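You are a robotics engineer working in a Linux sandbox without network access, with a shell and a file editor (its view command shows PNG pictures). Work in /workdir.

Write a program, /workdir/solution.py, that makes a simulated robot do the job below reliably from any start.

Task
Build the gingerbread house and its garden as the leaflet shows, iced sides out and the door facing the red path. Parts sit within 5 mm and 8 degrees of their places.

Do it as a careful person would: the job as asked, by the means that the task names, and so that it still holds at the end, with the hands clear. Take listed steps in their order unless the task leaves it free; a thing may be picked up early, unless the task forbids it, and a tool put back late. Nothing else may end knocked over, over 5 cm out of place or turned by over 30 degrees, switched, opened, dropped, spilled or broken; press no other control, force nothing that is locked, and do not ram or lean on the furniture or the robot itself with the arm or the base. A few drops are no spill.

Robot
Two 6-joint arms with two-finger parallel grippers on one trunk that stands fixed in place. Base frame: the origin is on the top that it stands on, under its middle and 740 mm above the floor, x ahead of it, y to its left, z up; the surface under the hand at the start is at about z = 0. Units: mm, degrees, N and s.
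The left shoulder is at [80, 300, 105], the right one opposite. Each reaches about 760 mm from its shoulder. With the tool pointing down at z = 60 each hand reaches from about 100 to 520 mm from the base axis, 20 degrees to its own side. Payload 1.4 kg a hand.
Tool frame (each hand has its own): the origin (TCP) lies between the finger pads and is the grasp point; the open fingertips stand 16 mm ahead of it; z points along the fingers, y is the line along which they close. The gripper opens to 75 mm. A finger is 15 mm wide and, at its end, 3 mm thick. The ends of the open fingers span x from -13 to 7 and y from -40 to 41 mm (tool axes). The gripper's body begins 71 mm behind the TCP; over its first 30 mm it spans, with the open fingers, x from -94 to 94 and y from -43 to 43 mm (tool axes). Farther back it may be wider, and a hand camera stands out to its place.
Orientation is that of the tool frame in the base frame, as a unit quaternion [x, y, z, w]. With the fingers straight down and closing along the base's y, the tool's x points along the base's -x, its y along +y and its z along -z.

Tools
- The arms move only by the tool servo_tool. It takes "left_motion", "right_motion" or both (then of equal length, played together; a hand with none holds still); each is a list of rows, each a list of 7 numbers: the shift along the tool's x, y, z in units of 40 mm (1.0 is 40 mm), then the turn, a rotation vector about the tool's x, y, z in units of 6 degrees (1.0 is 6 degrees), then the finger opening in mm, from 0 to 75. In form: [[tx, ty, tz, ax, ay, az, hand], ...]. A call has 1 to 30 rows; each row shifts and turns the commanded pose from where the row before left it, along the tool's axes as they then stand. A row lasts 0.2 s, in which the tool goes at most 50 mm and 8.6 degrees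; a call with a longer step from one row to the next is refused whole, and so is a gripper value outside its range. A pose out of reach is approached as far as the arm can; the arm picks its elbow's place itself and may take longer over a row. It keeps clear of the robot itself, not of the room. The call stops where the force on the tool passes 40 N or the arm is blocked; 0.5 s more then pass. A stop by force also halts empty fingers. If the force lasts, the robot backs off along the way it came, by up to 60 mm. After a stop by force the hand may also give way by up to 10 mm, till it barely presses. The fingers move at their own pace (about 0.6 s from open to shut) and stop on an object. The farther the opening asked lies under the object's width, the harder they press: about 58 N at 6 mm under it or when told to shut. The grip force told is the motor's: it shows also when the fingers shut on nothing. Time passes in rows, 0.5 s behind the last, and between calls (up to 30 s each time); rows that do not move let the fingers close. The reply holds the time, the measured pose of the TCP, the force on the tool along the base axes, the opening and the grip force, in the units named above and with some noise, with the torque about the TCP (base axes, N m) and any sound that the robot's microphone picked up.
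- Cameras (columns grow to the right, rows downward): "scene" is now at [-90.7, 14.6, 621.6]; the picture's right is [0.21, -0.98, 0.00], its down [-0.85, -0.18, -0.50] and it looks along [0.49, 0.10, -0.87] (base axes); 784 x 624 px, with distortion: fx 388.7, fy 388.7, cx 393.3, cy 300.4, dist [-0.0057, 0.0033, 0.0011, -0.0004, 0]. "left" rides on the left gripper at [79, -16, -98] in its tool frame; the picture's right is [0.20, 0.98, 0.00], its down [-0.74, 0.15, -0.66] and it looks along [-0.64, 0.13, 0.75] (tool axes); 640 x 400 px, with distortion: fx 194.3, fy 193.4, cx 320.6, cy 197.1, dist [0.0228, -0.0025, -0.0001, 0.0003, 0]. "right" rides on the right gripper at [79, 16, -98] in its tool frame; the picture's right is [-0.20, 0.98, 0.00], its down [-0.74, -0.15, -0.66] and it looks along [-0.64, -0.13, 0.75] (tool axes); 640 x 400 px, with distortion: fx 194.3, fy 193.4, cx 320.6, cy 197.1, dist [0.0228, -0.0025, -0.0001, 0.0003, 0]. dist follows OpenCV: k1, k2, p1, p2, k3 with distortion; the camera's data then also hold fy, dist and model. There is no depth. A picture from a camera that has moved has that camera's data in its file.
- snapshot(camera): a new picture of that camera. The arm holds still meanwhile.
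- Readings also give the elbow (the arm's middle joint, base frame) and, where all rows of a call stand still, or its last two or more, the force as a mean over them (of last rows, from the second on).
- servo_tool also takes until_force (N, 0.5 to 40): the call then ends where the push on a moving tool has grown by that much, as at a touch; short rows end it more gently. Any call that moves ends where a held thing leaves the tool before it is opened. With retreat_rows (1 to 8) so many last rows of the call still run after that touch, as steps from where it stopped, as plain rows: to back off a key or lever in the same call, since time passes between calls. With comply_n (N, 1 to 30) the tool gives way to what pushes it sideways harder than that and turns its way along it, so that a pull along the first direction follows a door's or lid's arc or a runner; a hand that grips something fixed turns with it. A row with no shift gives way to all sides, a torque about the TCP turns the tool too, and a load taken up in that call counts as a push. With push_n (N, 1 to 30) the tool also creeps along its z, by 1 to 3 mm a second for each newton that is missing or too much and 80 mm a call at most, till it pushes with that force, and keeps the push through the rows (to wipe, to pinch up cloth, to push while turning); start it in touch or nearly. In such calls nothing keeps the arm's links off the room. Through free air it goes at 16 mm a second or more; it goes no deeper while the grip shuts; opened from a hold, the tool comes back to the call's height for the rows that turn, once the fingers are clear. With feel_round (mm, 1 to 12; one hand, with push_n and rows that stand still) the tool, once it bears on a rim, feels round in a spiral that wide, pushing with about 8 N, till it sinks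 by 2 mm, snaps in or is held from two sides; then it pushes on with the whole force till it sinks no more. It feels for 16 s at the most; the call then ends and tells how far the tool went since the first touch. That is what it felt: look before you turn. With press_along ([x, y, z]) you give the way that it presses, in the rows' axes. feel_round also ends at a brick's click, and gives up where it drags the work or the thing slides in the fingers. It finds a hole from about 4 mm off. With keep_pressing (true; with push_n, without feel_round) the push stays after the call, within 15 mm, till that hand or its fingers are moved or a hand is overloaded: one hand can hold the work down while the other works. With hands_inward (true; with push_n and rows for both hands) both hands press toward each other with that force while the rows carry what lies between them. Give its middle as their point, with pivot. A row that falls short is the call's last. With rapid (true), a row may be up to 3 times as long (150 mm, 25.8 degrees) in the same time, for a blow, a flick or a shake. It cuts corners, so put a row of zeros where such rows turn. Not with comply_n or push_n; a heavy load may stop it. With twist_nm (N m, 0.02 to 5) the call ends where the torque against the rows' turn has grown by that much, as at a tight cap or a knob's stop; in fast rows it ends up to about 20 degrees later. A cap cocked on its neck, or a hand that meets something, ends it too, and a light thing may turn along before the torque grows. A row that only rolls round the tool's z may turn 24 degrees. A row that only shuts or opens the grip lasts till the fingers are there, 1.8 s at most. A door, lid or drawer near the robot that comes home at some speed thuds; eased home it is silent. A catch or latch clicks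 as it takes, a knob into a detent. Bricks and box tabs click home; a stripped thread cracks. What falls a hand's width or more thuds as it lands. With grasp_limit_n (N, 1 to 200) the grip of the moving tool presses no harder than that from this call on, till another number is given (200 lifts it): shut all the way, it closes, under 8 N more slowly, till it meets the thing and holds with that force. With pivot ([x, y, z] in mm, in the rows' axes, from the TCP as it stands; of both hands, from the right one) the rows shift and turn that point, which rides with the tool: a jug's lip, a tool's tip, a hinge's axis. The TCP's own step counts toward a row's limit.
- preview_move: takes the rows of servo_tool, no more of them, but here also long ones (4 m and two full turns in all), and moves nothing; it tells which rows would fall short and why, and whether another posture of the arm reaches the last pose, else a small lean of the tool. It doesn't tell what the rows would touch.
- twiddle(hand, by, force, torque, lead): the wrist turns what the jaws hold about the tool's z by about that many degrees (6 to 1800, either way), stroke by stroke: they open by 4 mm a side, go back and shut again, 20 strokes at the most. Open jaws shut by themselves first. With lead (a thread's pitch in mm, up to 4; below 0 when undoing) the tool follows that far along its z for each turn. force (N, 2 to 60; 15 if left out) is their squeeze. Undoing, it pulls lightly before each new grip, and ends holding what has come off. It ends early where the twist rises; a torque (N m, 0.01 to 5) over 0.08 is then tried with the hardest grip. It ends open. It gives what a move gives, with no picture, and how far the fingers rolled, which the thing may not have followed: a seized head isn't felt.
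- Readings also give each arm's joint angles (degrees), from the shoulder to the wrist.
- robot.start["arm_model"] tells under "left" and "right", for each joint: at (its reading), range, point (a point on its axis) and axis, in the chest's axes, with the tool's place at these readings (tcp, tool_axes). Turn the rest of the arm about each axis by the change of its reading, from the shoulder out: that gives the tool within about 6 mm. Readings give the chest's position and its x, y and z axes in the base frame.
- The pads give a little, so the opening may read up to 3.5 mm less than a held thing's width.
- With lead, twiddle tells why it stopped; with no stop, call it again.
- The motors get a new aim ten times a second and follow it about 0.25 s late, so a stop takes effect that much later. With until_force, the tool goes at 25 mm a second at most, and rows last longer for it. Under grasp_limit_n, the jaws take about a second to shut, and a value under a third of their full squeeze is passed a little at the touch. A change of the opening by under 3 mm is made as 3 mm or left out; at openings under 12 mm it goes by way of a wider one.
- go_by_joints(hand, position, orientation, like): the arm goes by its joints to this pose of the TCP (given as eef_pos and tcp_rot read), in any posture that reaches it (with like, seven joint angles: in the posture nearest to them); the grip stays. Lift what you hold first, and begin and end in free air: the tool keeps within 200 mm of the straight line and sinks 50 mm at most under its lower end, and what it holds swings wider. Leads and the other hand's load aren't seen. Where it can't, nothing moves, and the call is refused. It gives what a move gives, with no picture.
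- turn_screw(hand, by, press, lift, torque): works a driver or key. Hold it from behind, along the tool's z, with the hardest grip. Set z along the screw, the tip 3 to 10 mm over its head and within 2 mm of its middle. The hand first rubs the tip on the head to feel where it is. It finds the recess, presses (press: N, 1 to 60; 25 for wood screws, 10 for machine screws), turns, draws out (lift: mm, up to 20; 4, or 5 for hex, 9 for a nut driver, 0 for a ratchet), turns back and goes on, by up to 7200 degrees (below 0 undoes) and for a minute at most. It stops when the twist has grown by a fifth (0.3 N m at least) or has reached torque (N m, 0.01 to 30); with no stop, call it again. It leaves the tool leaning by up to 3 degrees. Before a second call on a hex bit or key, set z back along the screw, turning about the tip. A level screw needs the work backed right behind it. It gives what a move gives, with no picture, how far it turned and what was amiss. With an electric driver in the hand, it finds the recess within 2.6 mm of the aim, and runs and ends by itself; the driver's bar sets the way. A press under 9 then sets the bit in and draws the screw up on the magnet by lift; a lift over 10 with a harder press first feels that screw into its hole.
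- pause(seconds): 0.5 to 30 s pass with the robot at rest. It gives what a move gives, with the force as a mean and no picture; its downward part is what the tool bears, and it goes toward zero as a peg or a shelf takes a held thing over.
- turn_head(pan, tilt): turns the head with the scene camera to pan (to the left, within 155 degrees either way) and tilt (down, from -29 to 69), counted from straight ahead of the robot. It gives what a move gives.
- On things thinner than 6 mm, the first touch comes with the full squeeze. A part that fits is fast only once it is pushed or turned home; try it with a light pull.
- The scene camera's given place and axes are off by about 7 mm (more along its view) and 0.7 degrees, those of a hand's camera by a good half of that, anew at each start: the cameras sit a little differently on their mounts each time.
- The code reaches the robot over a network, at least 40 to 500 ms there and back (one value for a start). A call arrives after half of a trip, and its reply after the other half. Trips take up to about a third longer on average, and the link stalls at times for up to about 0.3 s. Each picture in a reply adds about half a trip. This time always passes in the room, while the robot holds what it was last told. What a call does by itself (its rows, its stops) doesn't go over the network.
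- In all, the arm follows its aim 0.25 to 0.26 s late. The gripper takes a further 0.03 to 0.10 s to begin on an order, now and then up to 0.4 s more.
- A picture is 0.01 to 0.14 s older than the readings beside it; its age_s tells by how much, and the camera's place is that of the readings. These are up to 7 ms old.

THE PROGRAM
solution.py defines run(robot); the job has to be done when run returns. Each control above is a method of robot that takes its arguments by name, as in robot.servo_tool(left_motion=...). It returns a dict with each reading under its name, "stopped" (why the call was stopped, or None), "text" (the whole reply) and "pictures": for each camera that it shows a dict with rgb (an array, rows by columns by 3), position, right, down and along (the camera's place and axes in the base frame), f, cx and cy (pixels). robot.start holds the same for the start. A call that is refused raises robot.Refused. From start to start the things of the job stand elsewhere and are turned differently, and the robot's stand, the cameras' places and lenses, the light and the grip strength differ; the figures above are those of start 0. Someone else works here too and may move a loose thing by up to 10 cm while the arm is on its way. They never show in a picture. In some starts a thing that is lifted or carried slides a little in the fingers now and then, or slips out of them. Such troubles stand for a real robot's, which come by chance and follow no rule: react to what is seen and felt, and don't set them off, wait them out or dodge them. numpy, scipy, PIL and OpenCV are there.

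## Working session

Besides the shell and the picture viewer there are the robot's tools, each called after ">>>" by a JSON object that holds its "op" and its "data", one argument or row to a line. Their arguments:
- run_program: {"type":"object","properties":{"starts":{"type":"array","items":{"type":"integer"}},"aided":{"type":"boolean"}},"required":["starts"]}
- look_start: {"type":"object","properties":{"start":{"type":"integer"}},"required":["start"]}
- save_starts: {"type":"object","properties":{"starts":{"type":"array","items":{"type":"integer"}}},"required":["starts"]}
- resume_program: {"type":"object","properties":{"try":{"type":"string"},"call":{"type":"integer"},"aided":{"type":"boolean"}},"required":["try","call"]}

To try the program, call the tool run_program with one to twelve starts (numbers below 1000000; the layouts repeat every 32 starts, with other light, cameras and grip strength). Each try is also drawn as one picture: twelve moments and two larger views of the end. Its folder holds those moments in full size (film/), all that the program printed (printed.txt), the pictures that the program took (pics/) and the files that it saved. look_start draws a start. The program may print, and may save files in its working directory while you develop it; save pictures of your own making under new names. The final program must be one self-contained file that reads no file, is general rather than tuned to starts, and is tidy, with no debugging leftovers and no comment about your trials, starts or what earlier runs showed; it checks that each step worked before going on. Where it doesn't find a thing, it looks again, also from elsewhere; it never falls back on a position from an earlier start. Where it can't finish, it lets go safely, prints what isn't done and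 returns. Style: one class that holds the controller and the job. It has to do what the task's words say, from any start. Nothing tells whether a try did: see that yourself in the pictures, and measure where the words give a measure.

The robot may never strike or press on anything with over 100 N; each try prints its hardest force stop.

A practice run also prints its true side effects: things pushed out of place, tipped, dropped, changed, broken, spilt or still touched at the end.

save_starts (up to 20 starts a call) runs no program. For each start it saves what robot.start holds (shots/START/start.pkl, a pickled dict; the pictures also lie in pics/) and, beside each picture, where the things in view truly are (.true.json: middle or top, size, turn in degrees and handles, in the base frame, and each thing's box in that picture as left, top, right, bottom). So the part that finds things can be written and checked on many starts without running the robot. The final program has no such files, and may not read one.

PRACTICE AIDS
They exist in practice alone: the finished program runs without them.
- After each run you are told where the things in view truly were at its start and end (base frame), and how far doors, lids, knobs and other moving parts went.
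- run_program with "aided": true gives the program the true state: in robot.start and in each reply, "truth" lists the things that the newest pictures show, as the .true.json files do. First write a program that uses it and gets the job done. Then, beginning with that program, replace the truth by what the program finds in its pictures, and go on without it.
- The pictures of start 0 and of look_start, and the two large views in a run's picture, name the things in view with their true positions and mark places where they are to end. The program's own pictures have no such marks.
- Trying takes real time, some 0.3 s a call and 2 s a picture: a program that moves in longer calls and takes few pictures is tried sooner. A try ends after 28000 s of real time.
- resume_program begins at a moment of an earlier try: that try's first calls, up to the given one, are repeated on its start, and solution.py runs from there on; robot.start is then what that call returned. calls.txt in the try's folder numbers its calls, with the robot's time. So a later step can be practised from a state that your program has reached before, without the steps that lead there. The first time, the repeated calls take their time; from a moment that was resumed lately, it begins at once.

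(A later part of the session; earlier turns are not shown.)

```bash
cd /workdir; cat src/9_job.py
```

```text
    # ------------------------------------------------------------ handling a part

    def stray(self, part):
        """Notes that a part is not where it belongs, and has to be looked for."""
        self.attach(part, None)
        if part.station:
            part.station.part = None
        part.ghost = part.station is not None
        part.found, part.station, part.slack, part.looks = False, None, ASTRAY, 0

    def lose(self, arm):
        part, arm.held, arm.opening, arm.trust = arm.held, None, 30.0, 0.0
        self.stray(part)
        raise Trouble(f"the {part.name} slipped out of the {arm.name} hand")

    def grip(self, arm, opening):
        arm.opening = opening
        self.play(arm, np.array([arm.command]), grasp_limit_n=GRIP_FORCE)

    def approach(self, arm, part, grasp, place):
        """Brings the open hand onto the part, correcting by pictures."""
        self.make_room(arm)
        arm.opening = min(grasp.width + part.spare, 75)
        for attempt in range(2):
            before, tool = self.middle(part), self.where(part) @ grasp.pose
            lifted = self.at_station(place, place.depth + HOVER) @ grasp.pose
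            beyond = [self.aim(arm, pose) for pose in (tool, lifted)]
            self.travel(arm, self.aim(arm, self.withdrawn(arm, part, place, tool)), settle=True, beyond=beyond)
            missing = self.look(arm.camera, part) is False and not attempt and not self.is_held(part)
            if missing:
                self.confirm(arm, part) if part.parent else self.inspect(part)
            if length(self.middle(part) - before) > (4 if missing else 12):
                raise Trouble(f"the {part.name} has moved")
            if not missing:
                break
        for attempt in range(2):
            if not attempt or mismatch(self.where(arm), self.where(part) @ grasp.pose)[0] > 0.9:
                if part.parent is None:
                    self.rest_on_ground(part)
                self.glide(arm, self.where(part) @ grasp.pose, free=False)
            if not attempt:
                self.look(arm.camera, part)

    def pick(self, arm, part, grasp):
        """Takes the part and lifts it clear."""
        place = self.departure(part)
        place.pose = np.eye(4)
        self.approach(arm, part, grasp, place)
        start = self.arm_pose(arm, arm.command)
        back = self.withdrawn(arm, part, place, start)
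        free, high = (self.at_station(place, place.depth + h) @ inverse(self.where(part)) @ start for h in (3, HOVER))
        self.grip(arm, 0.0)
        if not (self.has_hold(arm) and -4.5 < arm.width - grasp.width < 2.5):
            self.grip(arm, min(grasp.width + part.spare, 75))
            self.glide(arm, back)
            part.looks = 0
            raise Trouble(f"the fingers missed the {part.name}")
        self.take(arm, part, grasp)
        giver = self.other(arm)
        if giver.held is part:
            giver.held, giver.trust = None, 0.0
            self.grip(giver, min(giver.grasp.width + ROOMY, 75))
            self.glide(giver, self.arm_pose(giver, giver.command) @ shift(0, 0, -40))
        if place.aside.any():
            self.glide(arm, free, step=4, free=False)
        self.glide(arm, high, step=4)

    def take(self, arm, part, grasp):
        """Notes that the part is in the jaws, which have centred it."""
        if part.station and part.parent:
            self.loosen(part.parent, ON_TABLE)
        if part.station:
            part.station.part, part.station = None, None
        arm.held, arm.grasp, arm.trust = part, grasp, 0.0
        self.attach(part, arm.jaws)
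        wobble, at_pads = spread(0, part.kind.wobble), shift(0, 0, -8) @ part.pose
        self.loosen(part, turned(spread((0.25, 1.5, 0.25), (2, 0.4, 2)) + wobble, at_pads))
        part.slack = turned(9 * IN_JAWS + 2 * wobble, at_pads)
        across = part.pose[1, :3]
        slopes = np.c_[np.tile(across, (len(grasp.pinch), 1)), np.cross(grasp.pinch, across)]
        self.constrain(part, arm.jaws, slopes, apply(part.pose, grasp.pinch)[:, 1], 0.08)

    def tool_for(self, arm, pose):
        """The tool's pose that gives the held part this one."""
        return pose @ inverse(arm.jaws.pose @ arm.held.pose)

    def heights_over(self, part, place):
        """How far each of the part's feet is from the station, along the way out of it."""
        way, feet = self.where(place.parent)[:3, :3] @ place.way, part.kind.feet
        return (apply(self.where(part), feet) - apply(self.at_station(place), feet).mean(0)) @ way

    def hold_costs(self, arm, place):
        """The cost of each turn of the held part at the station, as it truly sits in the jaws."""
        hold = Record(**{**vars(arm.grasp), "pose": inverse(arm.jaws.pose @ arm.held.pose)})
        return self.grasp_costs(arm, arm.held, place, [hold])[:, 0]

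    def choose_station(self, arm, part, options):
        """The number of the best option for the held part, whose axes are renamed to suit; None if none will do."""
        costs = np.array([self.hold_costs(arm, place) + to_go for place, to_go in options])
        if not np.isfinite(costs).any():
            return None
        choice, turn = np.unravel_index(np.argmin(costs), costs.shape)
        self.attach(part, arm.jaws, inverse(part.kind.turns[turn]))
        return choice

    def steer(self, arm, place, pose, step=7.0, free=True):
        """Glides the held part to a pose near the station, unless the tool has no room to turn as that takes."""
        tool = self.tool_for(arm, pose)
        turn = mismatch(tool, arm.hover)[1]
        if turn > 10 or turn > 3 and np.isinf(self.hold_costs(arm, place)[0]):
            raise Turned
        self.glide(arm, tool, step, free)

    def carriers(self, place):
        return [place.parent] + [seat.part for seat in place.needs if place.anchor is not None]

    def watch(self, arm, *others):
        """Updates these things and the held part, which may have slid far in the fingers; also from the other hand
        if that is a witness. Tells what was seen of the first thing."""
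        part, sights = arm.held, []
        for viewer in [arm] + [self.other(arm)] * self.other(arm).witness:
            view = self.take_view(viewer.camera)
            sights += [self.observe(view, thing) for thing in others if thing][:1]
            if self.observe(view, part) is False:
                result = self.fit(view, part, 9 * part.slack)
                if result and result.quality > SEEN_WELL + 0.08:
                    self.accept(view, part, result)
        return sights

    def dismiss(self, arm):
        """Takes a witness back the way it came."""
        if arm.witness:
            arm.witness = False
            self.play(arm, arm.way_back)
            arm.parked = True

    def foot(self, part, pose):
        return apply(pose, part.kind.feet.mean(0))[0]

    def dip(self, arm, part, place):
        """The joint degrees and the shift of the part's foot for each mm that it rises out of the station when the
        shoulder alone turns. Friction then holds the other joints, so this way is exact."""
        twist = joint_twists(arm.side, arm.joints) @ SHOULDER
        speed = twist[:3] + np.cross(twist[3:], self.foot(part, self.where(part)))
        rate = speed @ self.where(place.parent)[:3, :3] @ place.way
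        return SHOULDER / rate, speed / rate

    def line_up(self, arm, part, place, nudge, witnessed):
        """Poises the held part over the station, correcting by pictures."""
        way, sights, other = self.where(place.parent)[:3, :3] @ place.way, [], self.other(arm)
        for attempt in range(4):
            if attempt == 1 and witnessed and not other.witness:
                other.witness = self.face(other, part, elevation=10)
            sights += self.watch(arm, *self.carriers(place))
            if attempt == 1 and sights and False in sights and True not in sights:
                before = self.middle(place.parent)
                self.review()
                if length(self.middle(place.parent) - before) > 6:
                    raise Trouble(f"the {place.parent.name} is not where it was")
            lead = self.dip(arm, part, place)[1] if part.kind.tight and place.depth else way
            goal = shift(*(lead - way) * (POISE + 1)) @ self.at_station(place, place.depth + POISE) @ shift(*nudge, 0)
            miss = self.foot(part, self.where(part)) - self.foot(part, goal)
            if attempt and length((miss - lead * (miss @ way)) @ goal[:3, :3] / part.kind.leeway) < 0.3 + 0.2 * attempt:
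                break
            self.steer(arm, place, goal)

    def press_home(self, arm, part, place, nudge):
        """Lowers the poised part into the station, unless it is blocked at the mouth; tells whether it is home."""
        def press(height, offset, step):
            self.steer(arm, place, self.at_station(place, height) @ shift(*offset, 0), step, free=False)

        def height():
            return self.heights_over(part, place).max()

        if place.depth and part.kind.tight:
            per_mm = self.dip(arm, part, place)[0]
            lowered = arm.command - per_mm * (self.heights_over(part, place).mean() - place.depth + 3) + SHOULDER * SHOULDER_LAG
            self.play(arm, np.linspace(arm.command, lowered, 6)[1:])
            press(place.depth - 6.5, nudge, 1.8)
            self.loosen(part, part.slack / 16)
            self.watch(arm, place.parent)
        elif place.depth:
            if place.aside.any():
                press(place.depth + 2, nudge, 3)
            press(place.depth - 8, nudge, 1.8)
        if place.depth and height() > place.depth - 2.2:
            press(place.depth - 7, nudge, 1.8)
            around = self.at_station(place, place.depth - 7) @ shift(*(SPIRAL + nudge).T, 0)
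            self.settle(arm, np.array([self.aim(arm, self.tool_for(arm, pose)) for pose in around]), 0.85, free=False)
            if height() > place.depth - 2.2:
                return False
        for _ in range(3):
            press(-1, (0, 0), 2 + place.depth / 20)
            self.watch(arm, place.parent)
            if not place.depth or height() > 4 or self.lean(part, place) < 1.5:
                break
        return height() < (4 if place.depth else 10)

    def insert(self, arm, part, place):
        """Brings the held part home at the station, trying a little to each side where it does not go in."""
        self.make_room(arm)
        arm.hover, home = (self.tool_for(arm, self.at_station(place, h)) for h in (place.depth + HOVER, 0))
        self.travel(arm, self.aim(arm, arm.hover), settle=True, beyond=[self.aim(arm, home)])
        try:
            for attempt, nudge in enumerate(part.kind.nudges if place.depth else NUDGES[:2]):
                self.line_up(arm, part, place, nudge, witnessed=place.depth and (attempt or part.kind.tight))
                if self.press_home(arm, part, place, nudge):
                    return self.dismiss(self.other(arm))
                if place.parent:
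                    self.loosen(place.parent, ON_TABLE / 4)
                self.steer(arm, place, self.at_station(place, place.depth + POISE), 4)
                self.loosen(part, part.slack / 16)
                if attempt % 4 == 3:
                    self.dismiss(self.other(arm))
            raise Trouble(f"the {part.name} does not go in")
        except Trouble:
            self.dismiss(self.other(arm))
            self.glide(arm, arm.hover)
            raise

    def lodge(self, part, place):
        """Notes that the part sits at the station, with the play that it has there."""
        at_foot = shift(*-part.kind.feet.mean(0))
        play = spread(0.8, 3.5) if len(part.kind.turns) > 2 else IN_SLOT
        self.reset(part, place.parent, inverse(self.where(place.parent)) @ self.at_station(place), turned(play, at_foot))
        part.station, place.part, part.slack = place, part, turned(LOOSE_IN_SEAT, at_foot)

    def release(self, arm, part, place):
        """Lets go of the part, first with the jaws close enough to keep it from tipping; draws back and checks that
        it stays."""
        back = self.withdrawn(arm, part, place, self.arm_pose(arm, arm.command))
        if place.parent:
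            self.lodge(part, place)
        else:
            self.attach(part, None)
            self.loosen(part, ASTRAY / 2)
            part.station, place.part, part.slack = place, part, ASTRAY
        arm.held, arm.trust, part.looks = None, 0.0, 0
        for opening in (max(arm.grasp.width + 4, 12.5), arm.grasp.width + part.spare - 1):
            self.grip(arm, min(opening, 75))
        self.glide(arm, back)
        if place.parent:
            self.confirm(arm, part)

    def lean(self, part, place):
        """By how many degrees the part's z axis is off the station's."""
        cosines = part.kind.turns[:, 2, 2] * (self.where(part)[:3, 2] @ self.at_station(place)[:3, 2])
        return np.degrees(np.arccos(min(cosines.max(), 1)))

    def sits_well(self, part, place):
        """Whether the part is estimated to be at the station."""
        pose, target = self.where(part), self.at_station(place)
        offset = cdist(apply(pose, part.kind.feet), apply(target, part.kind.feet)).min(1).max()
        if len(part.kind.turns) > 2:
            return offset < 4.5 and self.lean(part, place) < 12
        return offset < 4.5 and min(mismatch(pose @ turn, target)[1] for turn in part.kind.turns) < 8

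    def confirm(self, arm, part):
        """Checks by pictures, if need be from other sides, that the part stands at its station."""
        sights = []
        for attempt in range(4):
            if attempt and not self.face(arm, part):
                break
            sights.append(self.look(arm.camera, part.parent, part))
            if sights[-1] and self.sits_well(part, part.station):
                return
        if len(sights) - sights.count(None) > 1:
            self.stray(part)
            part.found = sights.count(True) > 1
            raise Trouble(f"the {part.name} does not sit in its place")

    def put_down(self, arm, part, options):
        """Sets the held part down at the best station that works; failing all, anywhere as it is held."""
        for _ in range(9):
            choice = self.choose_station(arm, part, options) if options else None
            if choice is None:
                held = self.where(part) * [1, 1, 1, 0] + shift(0, 0, 0) * [0, 0, 0, 1]
                rests = [shift(0, 0, -apply(held, part.shape.hull)[:, 2].min()) @ held]
                options = [(place, toll) for rests, toll in ((part.kind.rests, 0), (rests, 50))
                           for place in self.resting_places(part, 30, rests)]
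                continue
            place, to_go = options.pop(choice)
            try:
                self.insert(arm, part, place)
            except Turned:
                options.append((place, to_go + 5))
            except Trouble as trouble:
                if not arm.held:
                    raise
                self.note_setback(part, trouble)
                self.review()
            else:
                return self.release(arm, part, place)
        raise Trouble(f"cannot put the {part.name} down")

    def lift(self, arm, part, grasp):
        """Picks the part, and looks how it sits in the jaws."""
        try:
            self.pick(arm, part, grasp)
        except Trouble as trouble:
            if not arm.held:
                raise
            self.note_setback(part, trouble)
        self.watch(arm)

    def hand_over(self, part, seat, direct):
        """Lifts a fallen plate as it lies and lets the other hand take it the right way; returns that hand's plan.
        Failing that, lays the plate down where the hands can change roles."""
        part.spare = SNUG
        _, costs, to_go = self.stopovers(part, seat, direct)
        tolls = (costs + to_go[:, None]).min(0).reshape(2, -1)[::-1]
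        giver, grasp = self.choose_rim(part, np.minimum(tolls.min(1), 99))
        self.lift(giver, part, grasp)
        tolls = tolls[int(giver.side < 0)]
        for _ in range(3 * np.isfinite(tolls).any()):
            try:
                self.make_room(giver)
                self.travel(giver, self.choose_meeting(giver, part, tolls), settle=True)
                self.watch(giver)
                plan = self.plan(part, seat, direct)
                self.lift(plan.arm, part, plan.grasp)
                return plan
            except Trouble as trouble:
                if not giver.held:
                    raise
                self.note_setback(part, trouble)
        places = self.resting_places(part, 60, part.kind.rests)
        self.put_down(giver, part, [(place, self.grasp_costs(self.other(giver), part, place, part.kind.rims).min()) for place in places])
        raise Trouble(f"cannot hand the {part.name} over")

    def move_part(self, part, seat, direct=True):
        """One pick and place that brings the part to its seat, or nearer to it."""
        if part.parent is None:
            self.inspect(part)
        if direct and not seat.part and self.sits_well(part, seat):
            return self.lodge(part, seat)
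        origin = part.station or station(None, self.where(part))
        try:
            plan = self.plan(part, seat, direct)
        except Trouble:
            if part.parent or not part.kind.rims:
                raise
            plan = self.hand_over(part, seat, direct)
        else:
            self.lift(plan.arm, part, plan.grasp)
        self.put_down(plan.arm, part, plan.options + [(origin, 200)])

    def let_go(self, arm):
        """Lowers the held part till it touches something, and leaves it there."""
        for _ in range(12):
            hull = specks(apply(self.where(arm.held), arm.held.shape.hull))
            drop = self.clearance(hull[None], self.obstacles(arm.held))[0]
            if min(drop, self.arm_clearance(arm, arm.command[None])[0]) < 2:
                break
            with contextlib.suppress(Trouble):
                self.glide(arm, shift(0, 0, -min(drop, 20)) @ self.arm_pose(arm, arm.command))
        part, arm.held = arm.held, None
        if part:
            self.stray(part)
        self.grip(arm, min(arm.width + 14, 75))

    # ------------------------------------------------------------ the job

    def note_setback(self, part, trouble):
        print("Trying again:", trouble)
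        part.setbacks += 1
        part.berth += 10 * isinstance(trouble, Hemmed)

    def spare_parts(self):
        return [part for part in self.parts if not any(seat.part is part for seat in self.seats)]

    def is_covered(self, part):
        return any(other.part is part for seat in self.seats if seat.part and seat.form == "roof" for other in seat.needs)

    def over_board(self, part):
        local = apply(inverse(self.where(self.board)) @ self.where(part), part.shape.hull)
        return part.found and (np.abs(local[:, :2]) < self.board.shape.high[:2] - 5).all(1).any()

    def next_move(self, seat):
        """The move that is due for this seat: clearing the board comes first."""
        if seat.part:
            return seat.part, seat, True
        part = max((part for part in self.spare_parts() if part.name == seat.form),
                   key=lambda part: (-(part.setbacks // 3), self.over_board(part), self.middle(part)[1]))
        for other in sorted(self.spare_parts(), key=lambda other: other.found):
            if other is not part and other.setbacks < 4 and (self.over_board(other) or not other.found):
                goal = [goal for goal in self.seats if goal.form == other.name][-1]
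                return other, station(self.board, goal.pose, goal.depth, goal.way), False
        return part, seat, True

    def work_on(self, seat):
        """One try at getting the seat's part nearer to it."""
        seat.tries -= 1
        self.review()
        part, goal, direct = self.next_move(seat)
        try:
            for other in seat.needs if part.setbacks else ():
                if not self.is_covered(other.part):
                    self.confirm(self.nearer_arm(self.middle(other.part)), other.part)
            if part.found:
                self.move_part(part, goal, direct)
            else:
                self.search([part])
        except Trouble as trouble:
            self.note_setback(part, trouble)
            self.empty_hands()
            if part.setbacks > 8:
                seat.tries = 0

    def straighten_lollipops(self):
        """Once both lollipops are in, looks at them from more sides, and sets in anew one that leans in its hole."""
        seats = [seat for seat in self.seats if "lollipop" in seat.form]
        while all(seat.part for seat in seats):
            for seat in seats:
                self.loosen(seat.part, seat.part.slack / 2)
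            for seat in seats:
                arm = self.nearer_arm(self.middle(seat.part))
                for _ in range(3):
                    if np.diag(self.doubt(seat.part, self.board))[3:5].max() > DEGREE ** 2 and self.face(arm, seat.part):
                        self.look(arm.camera, self.board, *(other.part for other in seats))
            leaning = [seat for seat in seats if seat.retouches and self.lean(seat.part, seat) > 4]
            if not leaning:
                break
            leaning[0].retouches -= 1
            self.work_on(leaning[0])

    def empty_hands(self):
        for arm in self.arms.values():
            if arm.held:
                self.let_go(arm)

    def check_house(self):
        """Looks the work over from all round; a part that is not in its seat any more goes back on the list."""
        doubtful = [seat.part for seat in self.seats if seat.part and not self.is_covered(seat.part)]
        while doubtful:
            part = doubtful.pop()
            arm = self.nearer_arm(self.middle(part))
            try:
                if self.face(arm, part, 160):
                    view = self.take_view(arm.camera)
                    self.observe(view, self.board)
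                    doubtful = [other for other in doubtful if not (self.observe(view, other) and self.sits_well(other, other.station))]
                    self.confirm(arm, part)
            except Trouble as trouble:
                self.note_setback(part, trouble)

    def build(self):
        self.survey()
        for _ in range(3):
            for seat in self.seats:
                seat.tries = 14
            while due := [seat for seat in self.seats if not seat.part and seat.tries > 0 and self.is_ready(seat)]:
                self.work_on(due[0])
                if "lollipop" in due[0].form:
                    self.straighten_lollipops()
            self.check_house()
            if all(seat.part for seat in self.seats):
                break
            for part in self.parts:
                part.setbacks, part.berth = min(part.setbacks, 2), 0.0

    def run(self):
        """Does the job; whatever comes of it, ends with the hands empty and out of the way."""
        steps = [self.build, self.empty_hands] + [functools.partial(self.park, arm) for arm in self.arms.values()]
        for step in steps:
            try:
                step()
            except (Trouble, self.robot.Refused) as trouble:
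                print("Giving up:", trouble)
        missing = [seat.name for seat in self.seats if not seat.part]
        print("Not in place: " + ", ".join(missing) if missing else "The house and its garden are built.")


def run(robot):
    Builder(robot).run()
```

```bash
cd /workdir; cat src/1_geometry.py src/2_shapes.py
```

```text
"""Builds the gingerbread house and its garden.

Every thing has a shape, and one Kalman filter holds the poses of all things together with the errors of the
arms and cameras. Pictures feed it by fitting the shapes' edges. Units: mm and degrees; twists are in radians.
"""
import contextlib
import functools
import itertools
from types import SimpleNamespace as Record

import cv2
import numpy as np
from scipy.sparse.csgraph import dijkstra
from scipy.spatial.distance import cdist
from scipy.spatial.transform import Rotation

UP = np.array([0.0, 0.0, 1.0])
DEGREE = np.pi / 180


# ---------------------------------------------------------------- poses (4 x 4 matrices, or stacks of them)

def spin(axis, degrees):
    angle = np.radians(np.asarray(degrees, float))
    i, j = {"x": (1, 2), "y": (2, 0), "z": (0, 1)}[axis]
    pose = np.zeros(angle.shape + (4, 4)) + np.eye(4)
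    pose[..., i, i] = pose[..., j, j] = np.cos(angle)
    pose[..., j, i], pose[..., i, j] = np.sin(angle), -np.sin(angle)
    return pose


def shift(x, y, z):
    offset = np.stack(np.broadcast_arrays(x, y, z), -1)
    pose = np.zeros(offset.shape[:-1] + (4, 4)) + np.eye(4)
    pose[..., :3, 3] = offset
    return pose


def inverse(pose):
    return np.linalg.inv(pose)


def apply(pose, points):
    return points @ np.swapaxes(pose[..., :3, :3], -1, -2) + pose[..., None, :3, 3]


def from_twist(twist):
    pose = shift(*twist[..., :3].T)
    pose[..., :3, :3] = Rotation.from_rotvec(twist[..., 3:]).as_matrix()
    return pose


def to_twist(pose):
    return np.r_[pose[:3, 3], Rotation.from_matrix(pose[:3, :3]).as_rotvec()]


def adjoint(pose):
    matrix = np.kron(np.eye(2), pose[:3, :3])
    matrix[:3, 3:] = np.cross(pose[:3, 3], pose[:3, :3].T).T
    return matrix


def length(vectors):
    return np.linalg.norm(vectors, axis=-1)


def unit(vectors):
    return vectors / (length(vectors)[..., None] + 1e-12)


def dot(a, b):
    return (a * b).sum(-1)


def spread(mm, degrees):
    """The covariance of a twist with these standard deviations."""
    return np.diag(np.r_[np.broadcast_to(mm, 3), np.broadcast_to(degrees, 3) * DEGREE] ** 2)


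def turned(covariance, pose):
    """A twist's covariance in the axes of a frame that has this pose."""
    mapping = adjoint(inverse(pose))
    return mapping @ covariance @ mapping.T


def mismatch(a, b):
    """Distance and angle between two poses."""
    twist = to_twist(inverse(a) @ b)
    return length(twist[:3]), length(twist[3:]) / DEGREE


def aligned(vector):
    """The least rotation that takes z to the vector."""
    axis = np.cross(UP, vector)
    angle = np.arctan2(length(axis), vector[2])
    return from_twist(np.r_[0, 0, 0, unit(axis + [1e-9, 0, 0]) * angle])


# ---------------------------------------------------------------- the arms

SIDES = {"left": 1, "right": -1}
UPPER_ARM, FOREARM, ELBOW_BEND, WRIST, TOOL_OFFSET, TOOL_LENGTH = 264.0, 252.3, 13.77, 74.0, 44.06, 166.3
JOINT_LOW = np.array([-148.0, -88, 2, -88, -88, -118])
JOINT_HIGH = np.array([148.0, 118, 155, 88, 88, 118])
JOINT_REACH = np.array([7.5, 8, 6.5, 4.5, 3.5, 2.2])  # about how far a degree moves the hand
JOINT_AXES = (2, 1, 1, 1, 0, 2)
CAMERA_MOUNTS = {"left": from_twist(np.r_[78.0, -16.7, -98.1, np.radians([-34.35, -27.97, 74.73])]),
                 "right": from_twist(np.r_[78.0, 16.7, -98.1, np.radians([-29.47, -36.26, 96.87])])}
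POINT_DOWN = spin("y", 180)


def link_frames(side, joints):
    """The frames of the six links and of the tool."""
    pan, shoulder, elbow, pitch, yaw, roll = np.moveaxis(joints, -1, 0)
    steps = (shift(60, 300 * side, 105) @ spin("z", pan), shift(20, 0, 0) @ spin("y", shoulder),
             shift(0, 0, UPPER_ARM) @ spin("y", elbow - ELBOW_BEND),
             shift(0, 0, FOREARM) @ spin("y", pitch + ELBOW_BEND),
             shift(0, 0, WRIST) @ spin("x", yaw), spin("z", roll), shift(TOOL_OFFSET, 0, TOOL_LENGTH))
    return list(itertools.accumulate(steps, np.matmul))


def tool_pose(side, joints):
    return link_frames(side, joints)[-1]


def solve_joints(side, pose):
    """Joint angles for tool poses; out of reach the elbow comes out straighter than it can be."""
    wrist = pose[..., :3, :] @ [-TOOL_OFFSET, 0, -TOOL_LENGTH, 1] - [60, 300 * side, 105]
    pan = np.degrees(np.arctan2(wrist[..., 1], wrist[..., 0]))
    hand = spin("z", -pan) @ pose
    lean = np.degrees(np.arctan2(hand[..., 0, 2], hand[..., 2, 2])) % 360
    yaw = -np.degrees(np.arcsin(np.clip(hand[..., 1, 2], -1, 1)))
    roll = np.degrees(np.arctan2(hand[..., 1, 0], hand[..., 1, 1]))
    out = length(wrist[..., :2]) - 20 - WRIST * np.sin(lean * DEGREE)
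    up = wrist[..., 2] - WRIST * np.cos(lean * DEGREE)
    cosine = (out ** 2 + up ** 2 - UPPER_ARM ** 2 - FOREARM ** 2) / (2 * UPPER_ARM * FOREARM)
    bend = np.arccos(np.clip(cosine, -1, 1))
    shoulder = np.degrees(np.arctan2(out, up) - np.arctan2(FOREARM * np.sin(bend), UPPER_ARM + FOREARM * np.cos(bend)))
    elbow = np.degrees(bend) + ELBOW_BEND
    return np.stack([pan, shoulder, elbow, lean - shoulder - elbow, yaw, roll], -1)


def joint_room(joints, bend=12):
    """Degrees to the nearest joint limit, counting an elbow with no more than that bend as one."""
    room = np.minimum(joints - JOINT_LOW, JOINT_HIGH - joints).min(-1)
    return np.minimum(room, joints[..., 2] - ELBOW_BEND - bend)


def within_reach(points):
    return (points[..., 0] > -30) & (points[..., 0] < 740) & (np.abs(points[..., 1]) < 900)


def joint_twists(side, joints):
    """The twist of the tool in the base frame for one degree of each joint (6 x 6)."""
    frames = link_frames(side, joints)
    axes = np.array([frame[:3, k] for frame, k in zip(frames, JOINT_AXES)]) * DEGREE
    return np.c_[np.cross([frame[:3, 3] for frame in frames[:6]], axes), axes].T


def gravity_torques(side, joints):
    frames = link_frames(side, joints)
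    masses = ((1, 1.5, (0, 0, 132)), (2, 1.0, (0, 0, 126)), (3, 0.45, (0, 0, 37)), (4, 0.4, (0, 0, 0)),
              (5, 0.7, (9, 0, 71)))
    torques = np.zeros(6)
    for link, mass, centre in masses:
        for j in range(link + 1):
            lever = (frames[link] @ np.r_[centre, 1])[:3] - frames[j][:3, 3]
            torques[j] -= 0.00981 * mass * np.cross(lever, UP) @ frames[j][:3, JOINT_AXES[j]]
    return torques


def read_joints(hand, reply):
    """Joint angles from a reply, refined by the more finely given tool position."""
    side, given = SIDES[hand], reply[hand + "_joint angles"]
    joints = np.array([-side * given[0], given[1], given[3], given[4], -side * (given[5] - 90), -side * given[6]])
    position = tool_pose(side, joints)[:3, 3]
    slope = (adjoint(shift(*-position)) @ joint_twists(side, joints))[:3]
    return joints + slope.T @ np.linalg.solve(slope @ slope.T + 4 * np.eye(3), reply[hand + "_eef_pos"] - position)


# Cross-sections of a finger: z, rear x, inner and outer distance from the pad's plane. Its front lies at x = 6.8.
FINGER = np.array([[16, -4.6, 0, 2.5], [4, -15.9, 0, 4.85], [-10.5, -29.9, 1, 7.4], [-30, -47.3, 2.3, 15.4],
                   [-48, -81, 5.6, 23.3], [-66, -94, 5.6, 24.8]])
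FINGER_FRONT = 6.8


def finger_balls():
    """Balls (x, y from the pad's plane, z, radius) that fill one finger."""
    balls = []
    for z in (14.7, 11, 6.5, 1, -5.5, -13, -22, -33, -46, -58):
        rear, outer = (np.interp(-z, -FINGER[:, 0], FINGER[:, k]) for k in (1, 3))
        radius = outer / 2
        count = int((FINGER_FRONT - rear - 2 * radius) / max(1.2 * radius, 4.5)) + 2
        balls += [(x, radius, z, radius) for x in np.linspace(rear + radius, FINGER_FRONT - radius, count)]
    return np.array(balls)


def body_balls(side):
    """Balls (x, y, z, radius) that fill the gripper's housing, its motor and its camera."""
    balls = [(x, y, -78, 7) for x in np.linspace(-87, 4, 9) for y in np.linspace(-36, 36, 7)]
    balls += [(x, y, -65, 7) for x in np.linspace(-87, 4, 9) for y in (-29, 29)]
    balls += [(3, y, -65, 7) for y in np.linspace(-20, 20, 5)]
    balls += [(x, y, -94, 12) for x in (-80, -4) for y in (-24, -8, 8, 24)]
    balls += [(-TOOL_OFFSET, 0, z, 34) for z in (-105, -125, -145, -166)]
    balls += [(x, -16 * side, -114, 14) for x in (5, 25, 45, 65)]
    balls += [(86, -16 * side + y, -107, 19) for y in (-6, 6)]
    return np.array(balls, float)


FINGER_BALLS = finger_balls()
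BODY_BALLS = {side: body_balls(side) for side in (1, -1)}
LINK_BALLS = ((1, np.array([[0.0, 0, z, 42] for z in np.linspace(40, 230, 6)] + [[0, 0, UPPER_ARM, 55]])),
              (2, np.array([[x, 0.0, z, 42] for x, z in zip(np.linspace(-45, -5, 6), np.linspace(40, 215, 6))])),
              (3, np.array([[0.0, 0, z, 44] for z in (0, 37, 74)])))
# The room that the robot keeps for a hand when it guards against meeting itself.
HAND_BOUNDS = np.array([[x, s * y, z, radius] for s in (1, -1) for x, y, z, radius in
                        ((-5, 28, 5, 26), (0, 42, -50, 30), (-72, 40, -64, 36), (-44, 0, -125, 42), (82, 10, -112, 26))], float)
POLE_BALLS = np.array([[-0.25 * z, 0, z, 34] for z in range(0, 330, 40)] + [[0, 0, z, 52] for z in (-8, 140, 180)])
BASE_BALLS = np.array([[x, 300 * side + y, -6.0, 12] for side in (1, -1) for x in (35, 55, 75, 88)
                       for y in range(-90, 91, 15)] + [[60, 300 * side, z, 54] for side in (1, -1) for z in (35, 90)])
TRUNK_BALLS = np.vstack([POLE_BALLS, BASE_BALLS])


def hand_balls(side, opening):
    finger = FINGER_BALLS + [0, opening / 2, 0, 0]
    return np.vstack([finger, finger * [1, -1, 1, 1], BODY_BALLS[side]])


def specks(points):
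    """The points as balls of no size."""
    return np.concatenate([points, np.zeros(points.shape[:-1] + (1,))], -1)


def carried(pose, balls):
    centres = apply(pose, balls[:, :3])
    return np.concatenate([centres, np.broadcast_to(balls[:, 3:], centres.shape[:-1] + (1,))], -1)


def link_balls(side, joints):
    frames = link_frames(side, joints)
    return np.concatenate([carried(frames[link], balls) for link, balls in LINK_BALLS], -2)


def fold_gap(side, joints, balls):
    """The least gap between the arm's two long links and these balls, which ride on the tool."""
    frames, gaps = link_frames(side, joints), []
    for link, reach, radius, near in ((1, UPPER_ARM, 40, balls), (2, FOREARM, 56, balls[balls[:, 2] > -120])):
        centres = apply(inverse(frames[link]) @ frames[-1], near[:, :3])
        gaps.append((length(centres - np.clip(centres, 0, reach) * UP) - radius - near[:, 3]).min(-1))
    return np.minimum(*gaps)


# ---------------------------------------------------------------- shapes

# An edge sample shows: only in silhouette; also as a fold; always as a step of colour; as a white line;
# or only in silhouette, on a round face.
OUTLINE, FOLD, MARK, LINE, ROUND = range(5)
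EDGE = np.dtype([("point", float, 3), ("along", float, 3), ("face", float, 3), ("flank", float, 3),
                 ("out", float, 3), ("kind", int), ("colour", int), ("step", float)])
# Weights on log red, green and blue whose sum is higher inside a thing of that colour than around it.
CONTRASTS = {"white": (0, 0, 0.6), "black": (-0.25, -0.25, -0.25), "wood": (0.3, 0.3, 0.3), "ginger": (2, -2, 0),
             "green": (-1, 1, 0), "red": (1, -1, 0), "orange": (1.6, -0.9, -0.5), "yellow": (-0.6, 1.5, -0.8),
             "purple": (0, -0.8, 0.8), "pink": (0, -1, 1.2), "grey": (-0.2, 0, 0.2)}
CONTRAST_WEIGHTS = np.array(list(CONTRASTS.values()))
UPRIGHT = spin("x", 90)
CELL, RIM = 0.5, 16.0


def edge_samples(point, along, face, flank, kind, colour, step, out=None):
    edges = np.zeros(len(point), EDGE)
    edges["point"], edges["along"], edges["face"], edges["flank"] = point, along, face, flank
    edges["out"] = unit(edges["face"] + edges["flank"]) if out is None else out
    edges["kind"], edges["colour"], edges["step"] = kind, list(CONTRASTS).index(colour), step
    return edges


def moved_edges(pose, edges):
    edges = edges.copy()
    edges["point"] = apply(pose, edges["point"])
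    for name in ("along", "face", "flank", "out"):
        edges[name] = edges[name] @ pose[:3, :3].T
    return edges


def trace(line, step, closed=True):
    """Points along a flat polyline, with their directions and right-hand normals."""
    line = np.c_[np.asarray(line, float), np.zeros(len(line))]
    points, directions = [], []
    for a, b in zip(line, np.roll(line, -1, 0) if closed else line[1:]):
        count = max(1, round(length(b - a) / step))
        points.append(a + np.outer((np.arange(count) + 0.5) / count, b - a))
        directions.append(np.tile(unit(b - a), (count, 1)))
    return np.vstack(points), np.vstack(directions), np.cross(np.vstack(directions), UP)


def box(x, y, width, height, radius=0):
    signs = np.array([(1, 1), (-1, 1), (-1, -1), (1, -1)])
    centres = [x, y] + signs * [width / 2 - radius, height / 2 - radius]
    if not radius:
        return centres
    return np.vstack([arc(*centre, radius, 90 * k, 90 * k + 90, 5) for k, centre in enumerate(centres)])


def arc(x, y, radius, start=0, end=345, count=24):
    angles = np.radians(np.linspace(start, end, count))
    return np.c_[x + radius * np.cos(angles), y + radius * np.sin(angles)]


def mirrored(half):
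    """The whole outline from its right half, given from the bottom up."""
    half = np.asarray(half, float)
    return np.vstack([half, (half * [-1, 1])[::-1][half[::-1, 0] > 0]])


def distance_field(outline, holes=()):
    corner = outline.min(0) - RIM
    size = np.ceil((outline.max(0) + RIM - corner) / CELL).astype(int)
    mask = np.zeros(size[::-1], np.uint8)
    for value, line in [(1, outline)] + [(0, hole) for hole in holes]:
        cv2.fillPoly(mask, [np.round((line - corner) / CELL * 16).astype(np.int32)], value, shift=4)
    inside, outside = (cv2.distanceTransform(m, cv2.DIST_L2, 5) for m in (mask, 1 - mask))
    return corner, (outside - np.maximum(inside - 1, 0)) * CELL


def prism(outline, low, high, colour, holes=(), bevel=0.0, step=2.0):
    """An outline drawn out along z. With a bevel, the holes' upper rims are chamfered and dark inside."""
    outline, edges = np.asarray(outline, float), []
    for line in [outline] + ([] if bevel else [hole[::-1] for hole in holes]):
        points, along, out = trace(line, step)
        edges += [edge_samples(points + UP * z, along, UP * sign, out, FOLD, colour, step)
                  for z, sign in ((high, 1), (low, -1))]
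        corners = np.c_[line, np.zeros(len(line))]
        after = np.cross(unit(np.roll(corners, -1, 0) - corners), UP)
        before = np.roll(after, 1, 0)
        sharp = np.cross(before, after)[:, 2] > 0.5
        count = max(2, round((high - low) / step))
        edges += [edge_samples(corners[sharp] + UP * z, UP, before[sharp], after[sharp], FOLD, colour, step)
                  for z in np.linspace(low + 1.2, high - 1.2, count)]
    for hole in holes if bevel else ():
        points, along, out = trace(hole[::-1], step)
        slope = unit(out + UP)
        edges += [edge_samples(points + UP * high - out * bevel, along, UP, slope, OUTLINE, colour, step),
                  edge_samples(points + UP * (high - bevel), along, slope, out, MARK, colour, step, out)]
    corner, field = distance_field(outline, holes)
    return [Record(frame=np.eye(4), corner=corner, field=field, span=(low, high))], np.concatenate(edges)


def lathe(profile, colour):
    """A profile of (radius, z), given from the bottom up, turned about z."""
    profile = np.asarray(profile, float)
    points, along, out = trace(profile, 2.0, closed=False)
    normals = np.cross(unit(np.diff(np.c_[profile, np.zeros(len(profile))], axis=0)), UP)
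    rims = np.c_[profile, np.zeros(len(profile))][1:-1]
    kinds = np.where(dot(normals[:-1], normals[1:]) < 0.8, FOLD, ROUND)
    side = edge_samples(points, along, out @ spin("y", 7.5)[:3, :3], out @ spin("y", -7.5)[:3, :3], ROUND, colour, 2.0)
    rings = edge_samples(rims, UP, normals[:-1], normals[1:], kinds, colour, rims[:, 0] * 15 * DEGREE)
    edges = [moved_edges(spin("z", angle) @ UPRIGHT, np.concatenate([side, rings])) for angle in range(0, 360, 15)]
    corner, field = distance_field(mirrored(profile))
    return [Record(frame=np.eye(4), corner=corner, field=field, span=None)], np.concatenate(edges)


def icing(lines, z):
    """White lines on the face at z, which looks away from z = 0."""
    traces = [trace(line, 2.5, closed=False) for line in lines]
    face = UP * np.sign(z)
    return [], np.concatenate([edge_samples(p + UP * z, t, face, face, LINE, "white", 2.5, n) for p, t, n in traces])


def shape(*pieces, frame=np.eye(4)):
    """Joins pieces (solids, edges), all moved by frame."""
    solids = [Record(**{**vars(solid), "frame": solid.frame @ inverse(frame)}) for piece in pieces for solid in piece[0]]
    edges = moved_edges(frame, np.concatenate([piece[1] for piece in pieces]))
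    body = edges["point"][edges["kind"] != LINE]
    hull = body[np.sort(np.unique(np.round(body / 6), axis=0, return_index=True)[1])]
    return Record(solids=solids, edges=edges, hull=hull, low=body.min(0), high=body.max(0))


def surface_distance(form, points):
    """Signed distance of points, given in the shape's frame, from its surface."""
    nearest = np.full(points.shape[:-1], np.inf)
    for solid in form.solids:
        local = apply(solid.frame, points)
        flat = local[..., :2] if solid.span else np.stack([length(local[..., :2]), local[..., 2]], -1)
        cells = (flat - solid.corner) / CELL
        inner = np.clip(cells, 0, np.array(solid.field.shape[::-1]) - 1)
        index = (inner + 0.5).astype(int)
        distance = solid.field[index[..., 1], index[..., 0]] + length(cells - inner) * CELL
        if solid.span:
            beyond = np.maximum(solid.span[0] - local[..., 2], local[..., 2] - solid.span[1])
            distance = np.where((distance > 0) & (beyond > 0), np.hypot(distance, beyond), np.maximum(distance, beyond))
        nearest = np.minimum(nearest, distance)
    return nearest


def blocks_sight(form, eye, points, depth):
    """Which points the shape hides from the eye (all in its frame); the sight line has to run that deep in it."""
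    rays = eye - points
    reach = length(rays)
    rays = rays / reach[:, None] + 1e-9
    ends = (np.stack([form.low - 1, form.high + 1])[:, None] - points) / rays
    enter, leave = np.maximum(ends.min(0).max(1), 1.8), np.minimum(ends.max(0).min(1), reach)
    crossing = np.flatnonzero(enter < leave)
    hidden = np.zeros(len(points), bool)
    if len(crossing):
        ranges = np.linspace(enter[crossing], leave[crossing], 14)
        hidden[crossing] = surface_distance(form, points[crossing] + ranges[..., None] * rays[crossing]).min(0) < -depth
    return hidden


def window(x, z, size):
    h = size / 2
    return [[(x + k, z - h), (x + k, z + h)] for k in (-h, 0, h)] + [[(x - h, z + k), (x + h, z + k)] for k in (-h, 0, h)]


def plate(half, colour, lines=(), both_sides=True):
    """A biscuit standing in the x-z plane with its shoulders at z = 0; its iced side looks along -y."""
    iced = [icing(lines, z) for z in ((3.3, -3.3) if both_sides else (3.3,)) if len(lines)]
    return shape(prism(mirrored(half), -3, 3, colour), *iced, frame=UPRIGHT)


def jaw_shape(opening):
    """The edges of both fingers' front halves, in the tool frame."""
    z, rear, inner, outer = FINGER[:5].T
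    front = np.full(5, FINGER_FRONT)
    corners = [np.c_[x, y + opening / 2, z] for x, y in ((rear, inner), (front, inner), (front, outer), (rear, outer))]
    edges = []
    for k in range(4):
        ring = [corner[k:k + 2] for corner in corners]
        normals = [unit(np.cross(b[0] - a[0], a[0] - a[1])) for a, b in zip(ring, ring[1:] + ring[:1])]
        for j in range(3):
            points = np.linspace(*ring[j], 11)[1:-1]
            edges.append(edge_samples(points, unit(points[1] - points[0]), normals[j - 1], normals[j], OUTLINE, "black", 2))
    tip = np.linspace(corners[1][0], corners[2][0], 5)[1:-1]
    edges = np.concatenate(edges + [edge_samples(tip, (0, 1, 0), UP, (1, 0, 0), FOLD, "black", 2)])
    return shape(([], edges), ([], moved_edges(np.diag([1.0, -1, 1, 1]), edges)))


TAB, PEG = 11.0, 11.0
BOARD_TOP, TRAY_TOP = 18.0, 16.0
RIDGE, PEG_FROM_RIDGE = 115.0, 47.0
GABLE_X, WALL_X, WALL_Y, FRONT_X = (88.9, -30.0), 29.45, 51.7, -88.9
TREE_X, TREE_Y, FENCE_Y = -50.7, 106.5, 52.4
LOLLIPOP_HOLES = {"orange": (76.5, 108.0), "red": (21.7, 108.1)}
GUMDROP_HOLES = {"green": (84.0, -110.1), "purple": (44.1, -110.1), "yellow": (4.2, -110.1)}
BALL, LOLLIPOP_TIP, GUMDROP_HALF = 12.5, 55.5, 14.5


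def board_shape():
    slots = [box(x, 0, 7.6, 72) for x in GABLE_X] + [box(FRONT_X, 0, 7.6, 22)]
    for s in (1, -1):
        slots += [box(WALL_X, s * WALL_Y, 62, 7.6), box(TREE_X, s * TREE_Y, 7.6, 26), box(FRONT_X, s * FENCE_Y, 7.6, 36)]
    slots += [arc(x, y, 3.6, 0, 330, 12) for x, y in LOLLIPOP_HOLES.values()]
    slots += [arc(x, y, 9.5) for x, y in GUMDROP_HOLES.values()]
    solids, edges = prism(box(0, 0, 211, 275, 15), -BOARD_TOP, 0, "white", slots, bevel=1.0, step=2.5)
    rim = np.maximum(np.abs(edges["point"][:, 0]) - 100, np.abs(edges["point"][:, 1]) - 130) > 0
    edges["kind"][rim], edges["step"][rim] = OUTLINE, 0.8
    stripes = [trace(box(x, 0, 9, 18), 3) for x in (-46, -60, -74)]
    path = np.concatenate([edge_samples(p, t, UP, UP, MARK, "red", 3, n) for p, t, n in stripes])
    return shape((solids, edges), ([], path))


def gable_shape(windows, door):
    peg = [(8.3, 0), (8.3, 7), (6, PEG), (-6, PEG), (-8.3, 7), (-8.3, 0)]
    peg = [(0.7071 * (PEG_FROM_RIDGE + a + b), RIDGE - 0.7071 * (PEG_FROM_RIDGE + a - b)) for a, b in peg]
    half = [(35, -TAB), (35, 0), (55, 0), (55, RIDGE - 55), *peg, (0, RIDGE)]
    eaves = [(x - 9.3 * k, z + 9.3 * k) for k in range(5) for x, z in ((46.3, 59.0), (41.6, 59.8))] + [(0, 105)]
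    lines = [line for spot in windows for line in window(*spot)] + [mirrored(eaves)]
    if door:
        lines.append([(15.5, 3), *arc(0, 28.3, 15.5, 0, 180, 7), (-15.5, 3)])
    return plate(half, "ginger", lines, both_sides=False)


def roof_shape():
    """Lies in the x-y plane with its long side along y, and its knob's foot at the origin."""
    y = np.linspace(-72, 72, 61)
    waves = [np.c_[s * (x + 2.9 * np.cos(y * 2 * np.pi / 19.3)), y] for x in (18.8, 36) for s in (1, -1)]
    return shape(prism(box(0, 0, 94, 158, 5), -6, 0, "ginger", [box(0, s * 59.5, 18, 9) for s in (1, -1)], step=3),
                 lathe([(0, -1), (11, -1), (11, 17.5), (10.2, 18.6), (0, 18.6)], "pink"), icing(waves, 0.3))


def lollipop_shape(colour):
    """Stands along z, with the middle of its ball at the origin."""
    return shape(lathe(arc(0, 0, BALL, -90, 90, 13).clip([0, -99]), colour), lathe([(3.1, -LOLLIPOP_TIP), (3.1, -BALL)], "grey"))


def gumdrop_shape(colour):
    return shape(lathe([(0, -14.5), (8, -14.5), (9, -13.5), (9, 5.2), (8.5, 9.3), (7, 12.6), (4.7, 14.1), (0, 14.5)], colour))


def pair(line):
    return [line, np.multiply(line, (-1, 1))]


def boughs(*spots):
    return [[(x - 4.5, z + 1.3), (x, z - 1.3), (x + 4.5, z + 1.3)] for x, z in spots]


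SHAPES = {
    "board": board_shape(),
    "tray": shape(prism(box(0, 0, 300, 256, 10), -TRAY_TOP, 0, "wood", step=8)),
    "wall": plate([(30, -TAB), (30, 0), (55.5, 0), (55.5, 59)], "ginger",
                  window(25.2, 28.9, 23) + window(-25.2, 28.9, 23) + [[(5.3 * k, 8.2 - 3.4 * (k % 2)) for k in range(-9, 10)]],
                  both_sides=False),
    "back gable": gable_shape([(0, 38.6, 32.8)], door=False),
    "front gable": gable_shape([(0, 71, 17.4), (34.3, 30.8, 17.4), (-34.3, 30.8, 17.4)], door=True),
    "lower tree": plate([(12, -TAB), (12, 0), (28, 0), (28, 5), (19, 21.6), (22.3, 21.6), (13.3, 42), (16.3, 42),
                         (11, 58.3), (5.7, 58.3), (4.1, 54.5), (4.1, 30)], "green",
                        boughs((12, 26.8), (-12, 26.8)) + pair([(22, 8.7), (12.3, 6.7), (6.5, 9.7)])),
    "upper tree": plate([(4.1, 30.8), (4.1, 3), (6, 0), (28, 0), (28, 6), (18.6, 22.3), (22.3, 22.3), (13.3, 42.7),
                         (16.5, 42.7), (7.8, 62.3), (10.3, 62.3), (0, 82)], "green",
                        boughs((12, 27), (-12, 27), (0, 66))),
    "fence": plate([(17, -TAB), (17, 0), (24, 0), (24, 26), (18, 34.3), (12, 26.5), (6, 34.3), (0, 26.5)], "ginger",
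                   [[(x, 4), (x, 28.5)] for x in (-18, -6, 6, 18)] + [[(-22, 14), (22, 14)]]),
    "man": plate([(10, -TAB), (10, 0), (15.5, 0), (16, 5), (9.3, 19), (9.3, 24), (17.5, 23.5), (20, 28), (17, 33.5),
                  *arc(0, 44.5, 9.2, -50, 90, 8).clip([0, 0])], "ginger",
                 pair([(16, 24.5), (16, 31)]) + pair([(0, 39.6), (2.2, 39.8), (4.4, 42)])),
    "roof": roof_shape(),
    "leaflet": shape(prism([(0, 0), (300, 0), (300, 275), (158, 275)], -226, 226, "white", step=30), frame=UPRIGHT),
    "basket": shape(prism(box(0, 0, 280, 360), 0, 85, "white", step=30)),
    "cloths": shape(prism(box(0, 0, 260, 300), 0, 55, "white", step=30)),
    "candy stick": shape(lathe([(0, -75), (4.5, -75), (6, -73), (6, 73), (4.5, 75), (0, 75)], "pink")),
    **{colour + " lollipop": lollipop_shape(colour) for colour in LOLLIPOP_HOLES},
    **{colour + " gumdrop": gumdrop_shape(colour) for colour in GUMDROP_HOLES},
}

# What each tray holds, in the tray's frame.
STOCK = {
    "rack": [(form, shift(85, y, 0)) for form, y in (("front gable", 96), ("back gable", 32), ("wall", -32), ("wall", -96))],
    "tray": [("lower tree", shift(112, 96, 0)), ("lower tree", shift(112, 32, 0)), ("upper tree", shift(112, -32, -12)),
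             ("upper tree", shift(112, -96, -12)), ("fence", shift(36, 96, 0)), ("fence", shift(36, 32, 0)),
             ("man", shift(36, -32, 0)), ("purple gumdrop", shift(-40, 32, 14.5)), ("green gumdrop", shift(-40, -32, 14.5)),
             ("candy stick", shift(-110, 0, 10) @ UPRIGHT)],
}
# What stands around the work, in the frame of the garden's tray.
SURROUNDINGS = {"leaflet": shift(168, 295, -TRAY_TOP), "basket": shift(40, -440, -TRAY_TOP),
                "cloths": shift(-235, -430, -TRAY_TOP)}


def group(members):
    """One shape from several (shape, pose)."""
    moved = [shape((form.solids, form.edges), frame=pose) for form, pose in members]
    return shape(*((form.solids, form.edges) for form in moved))
```

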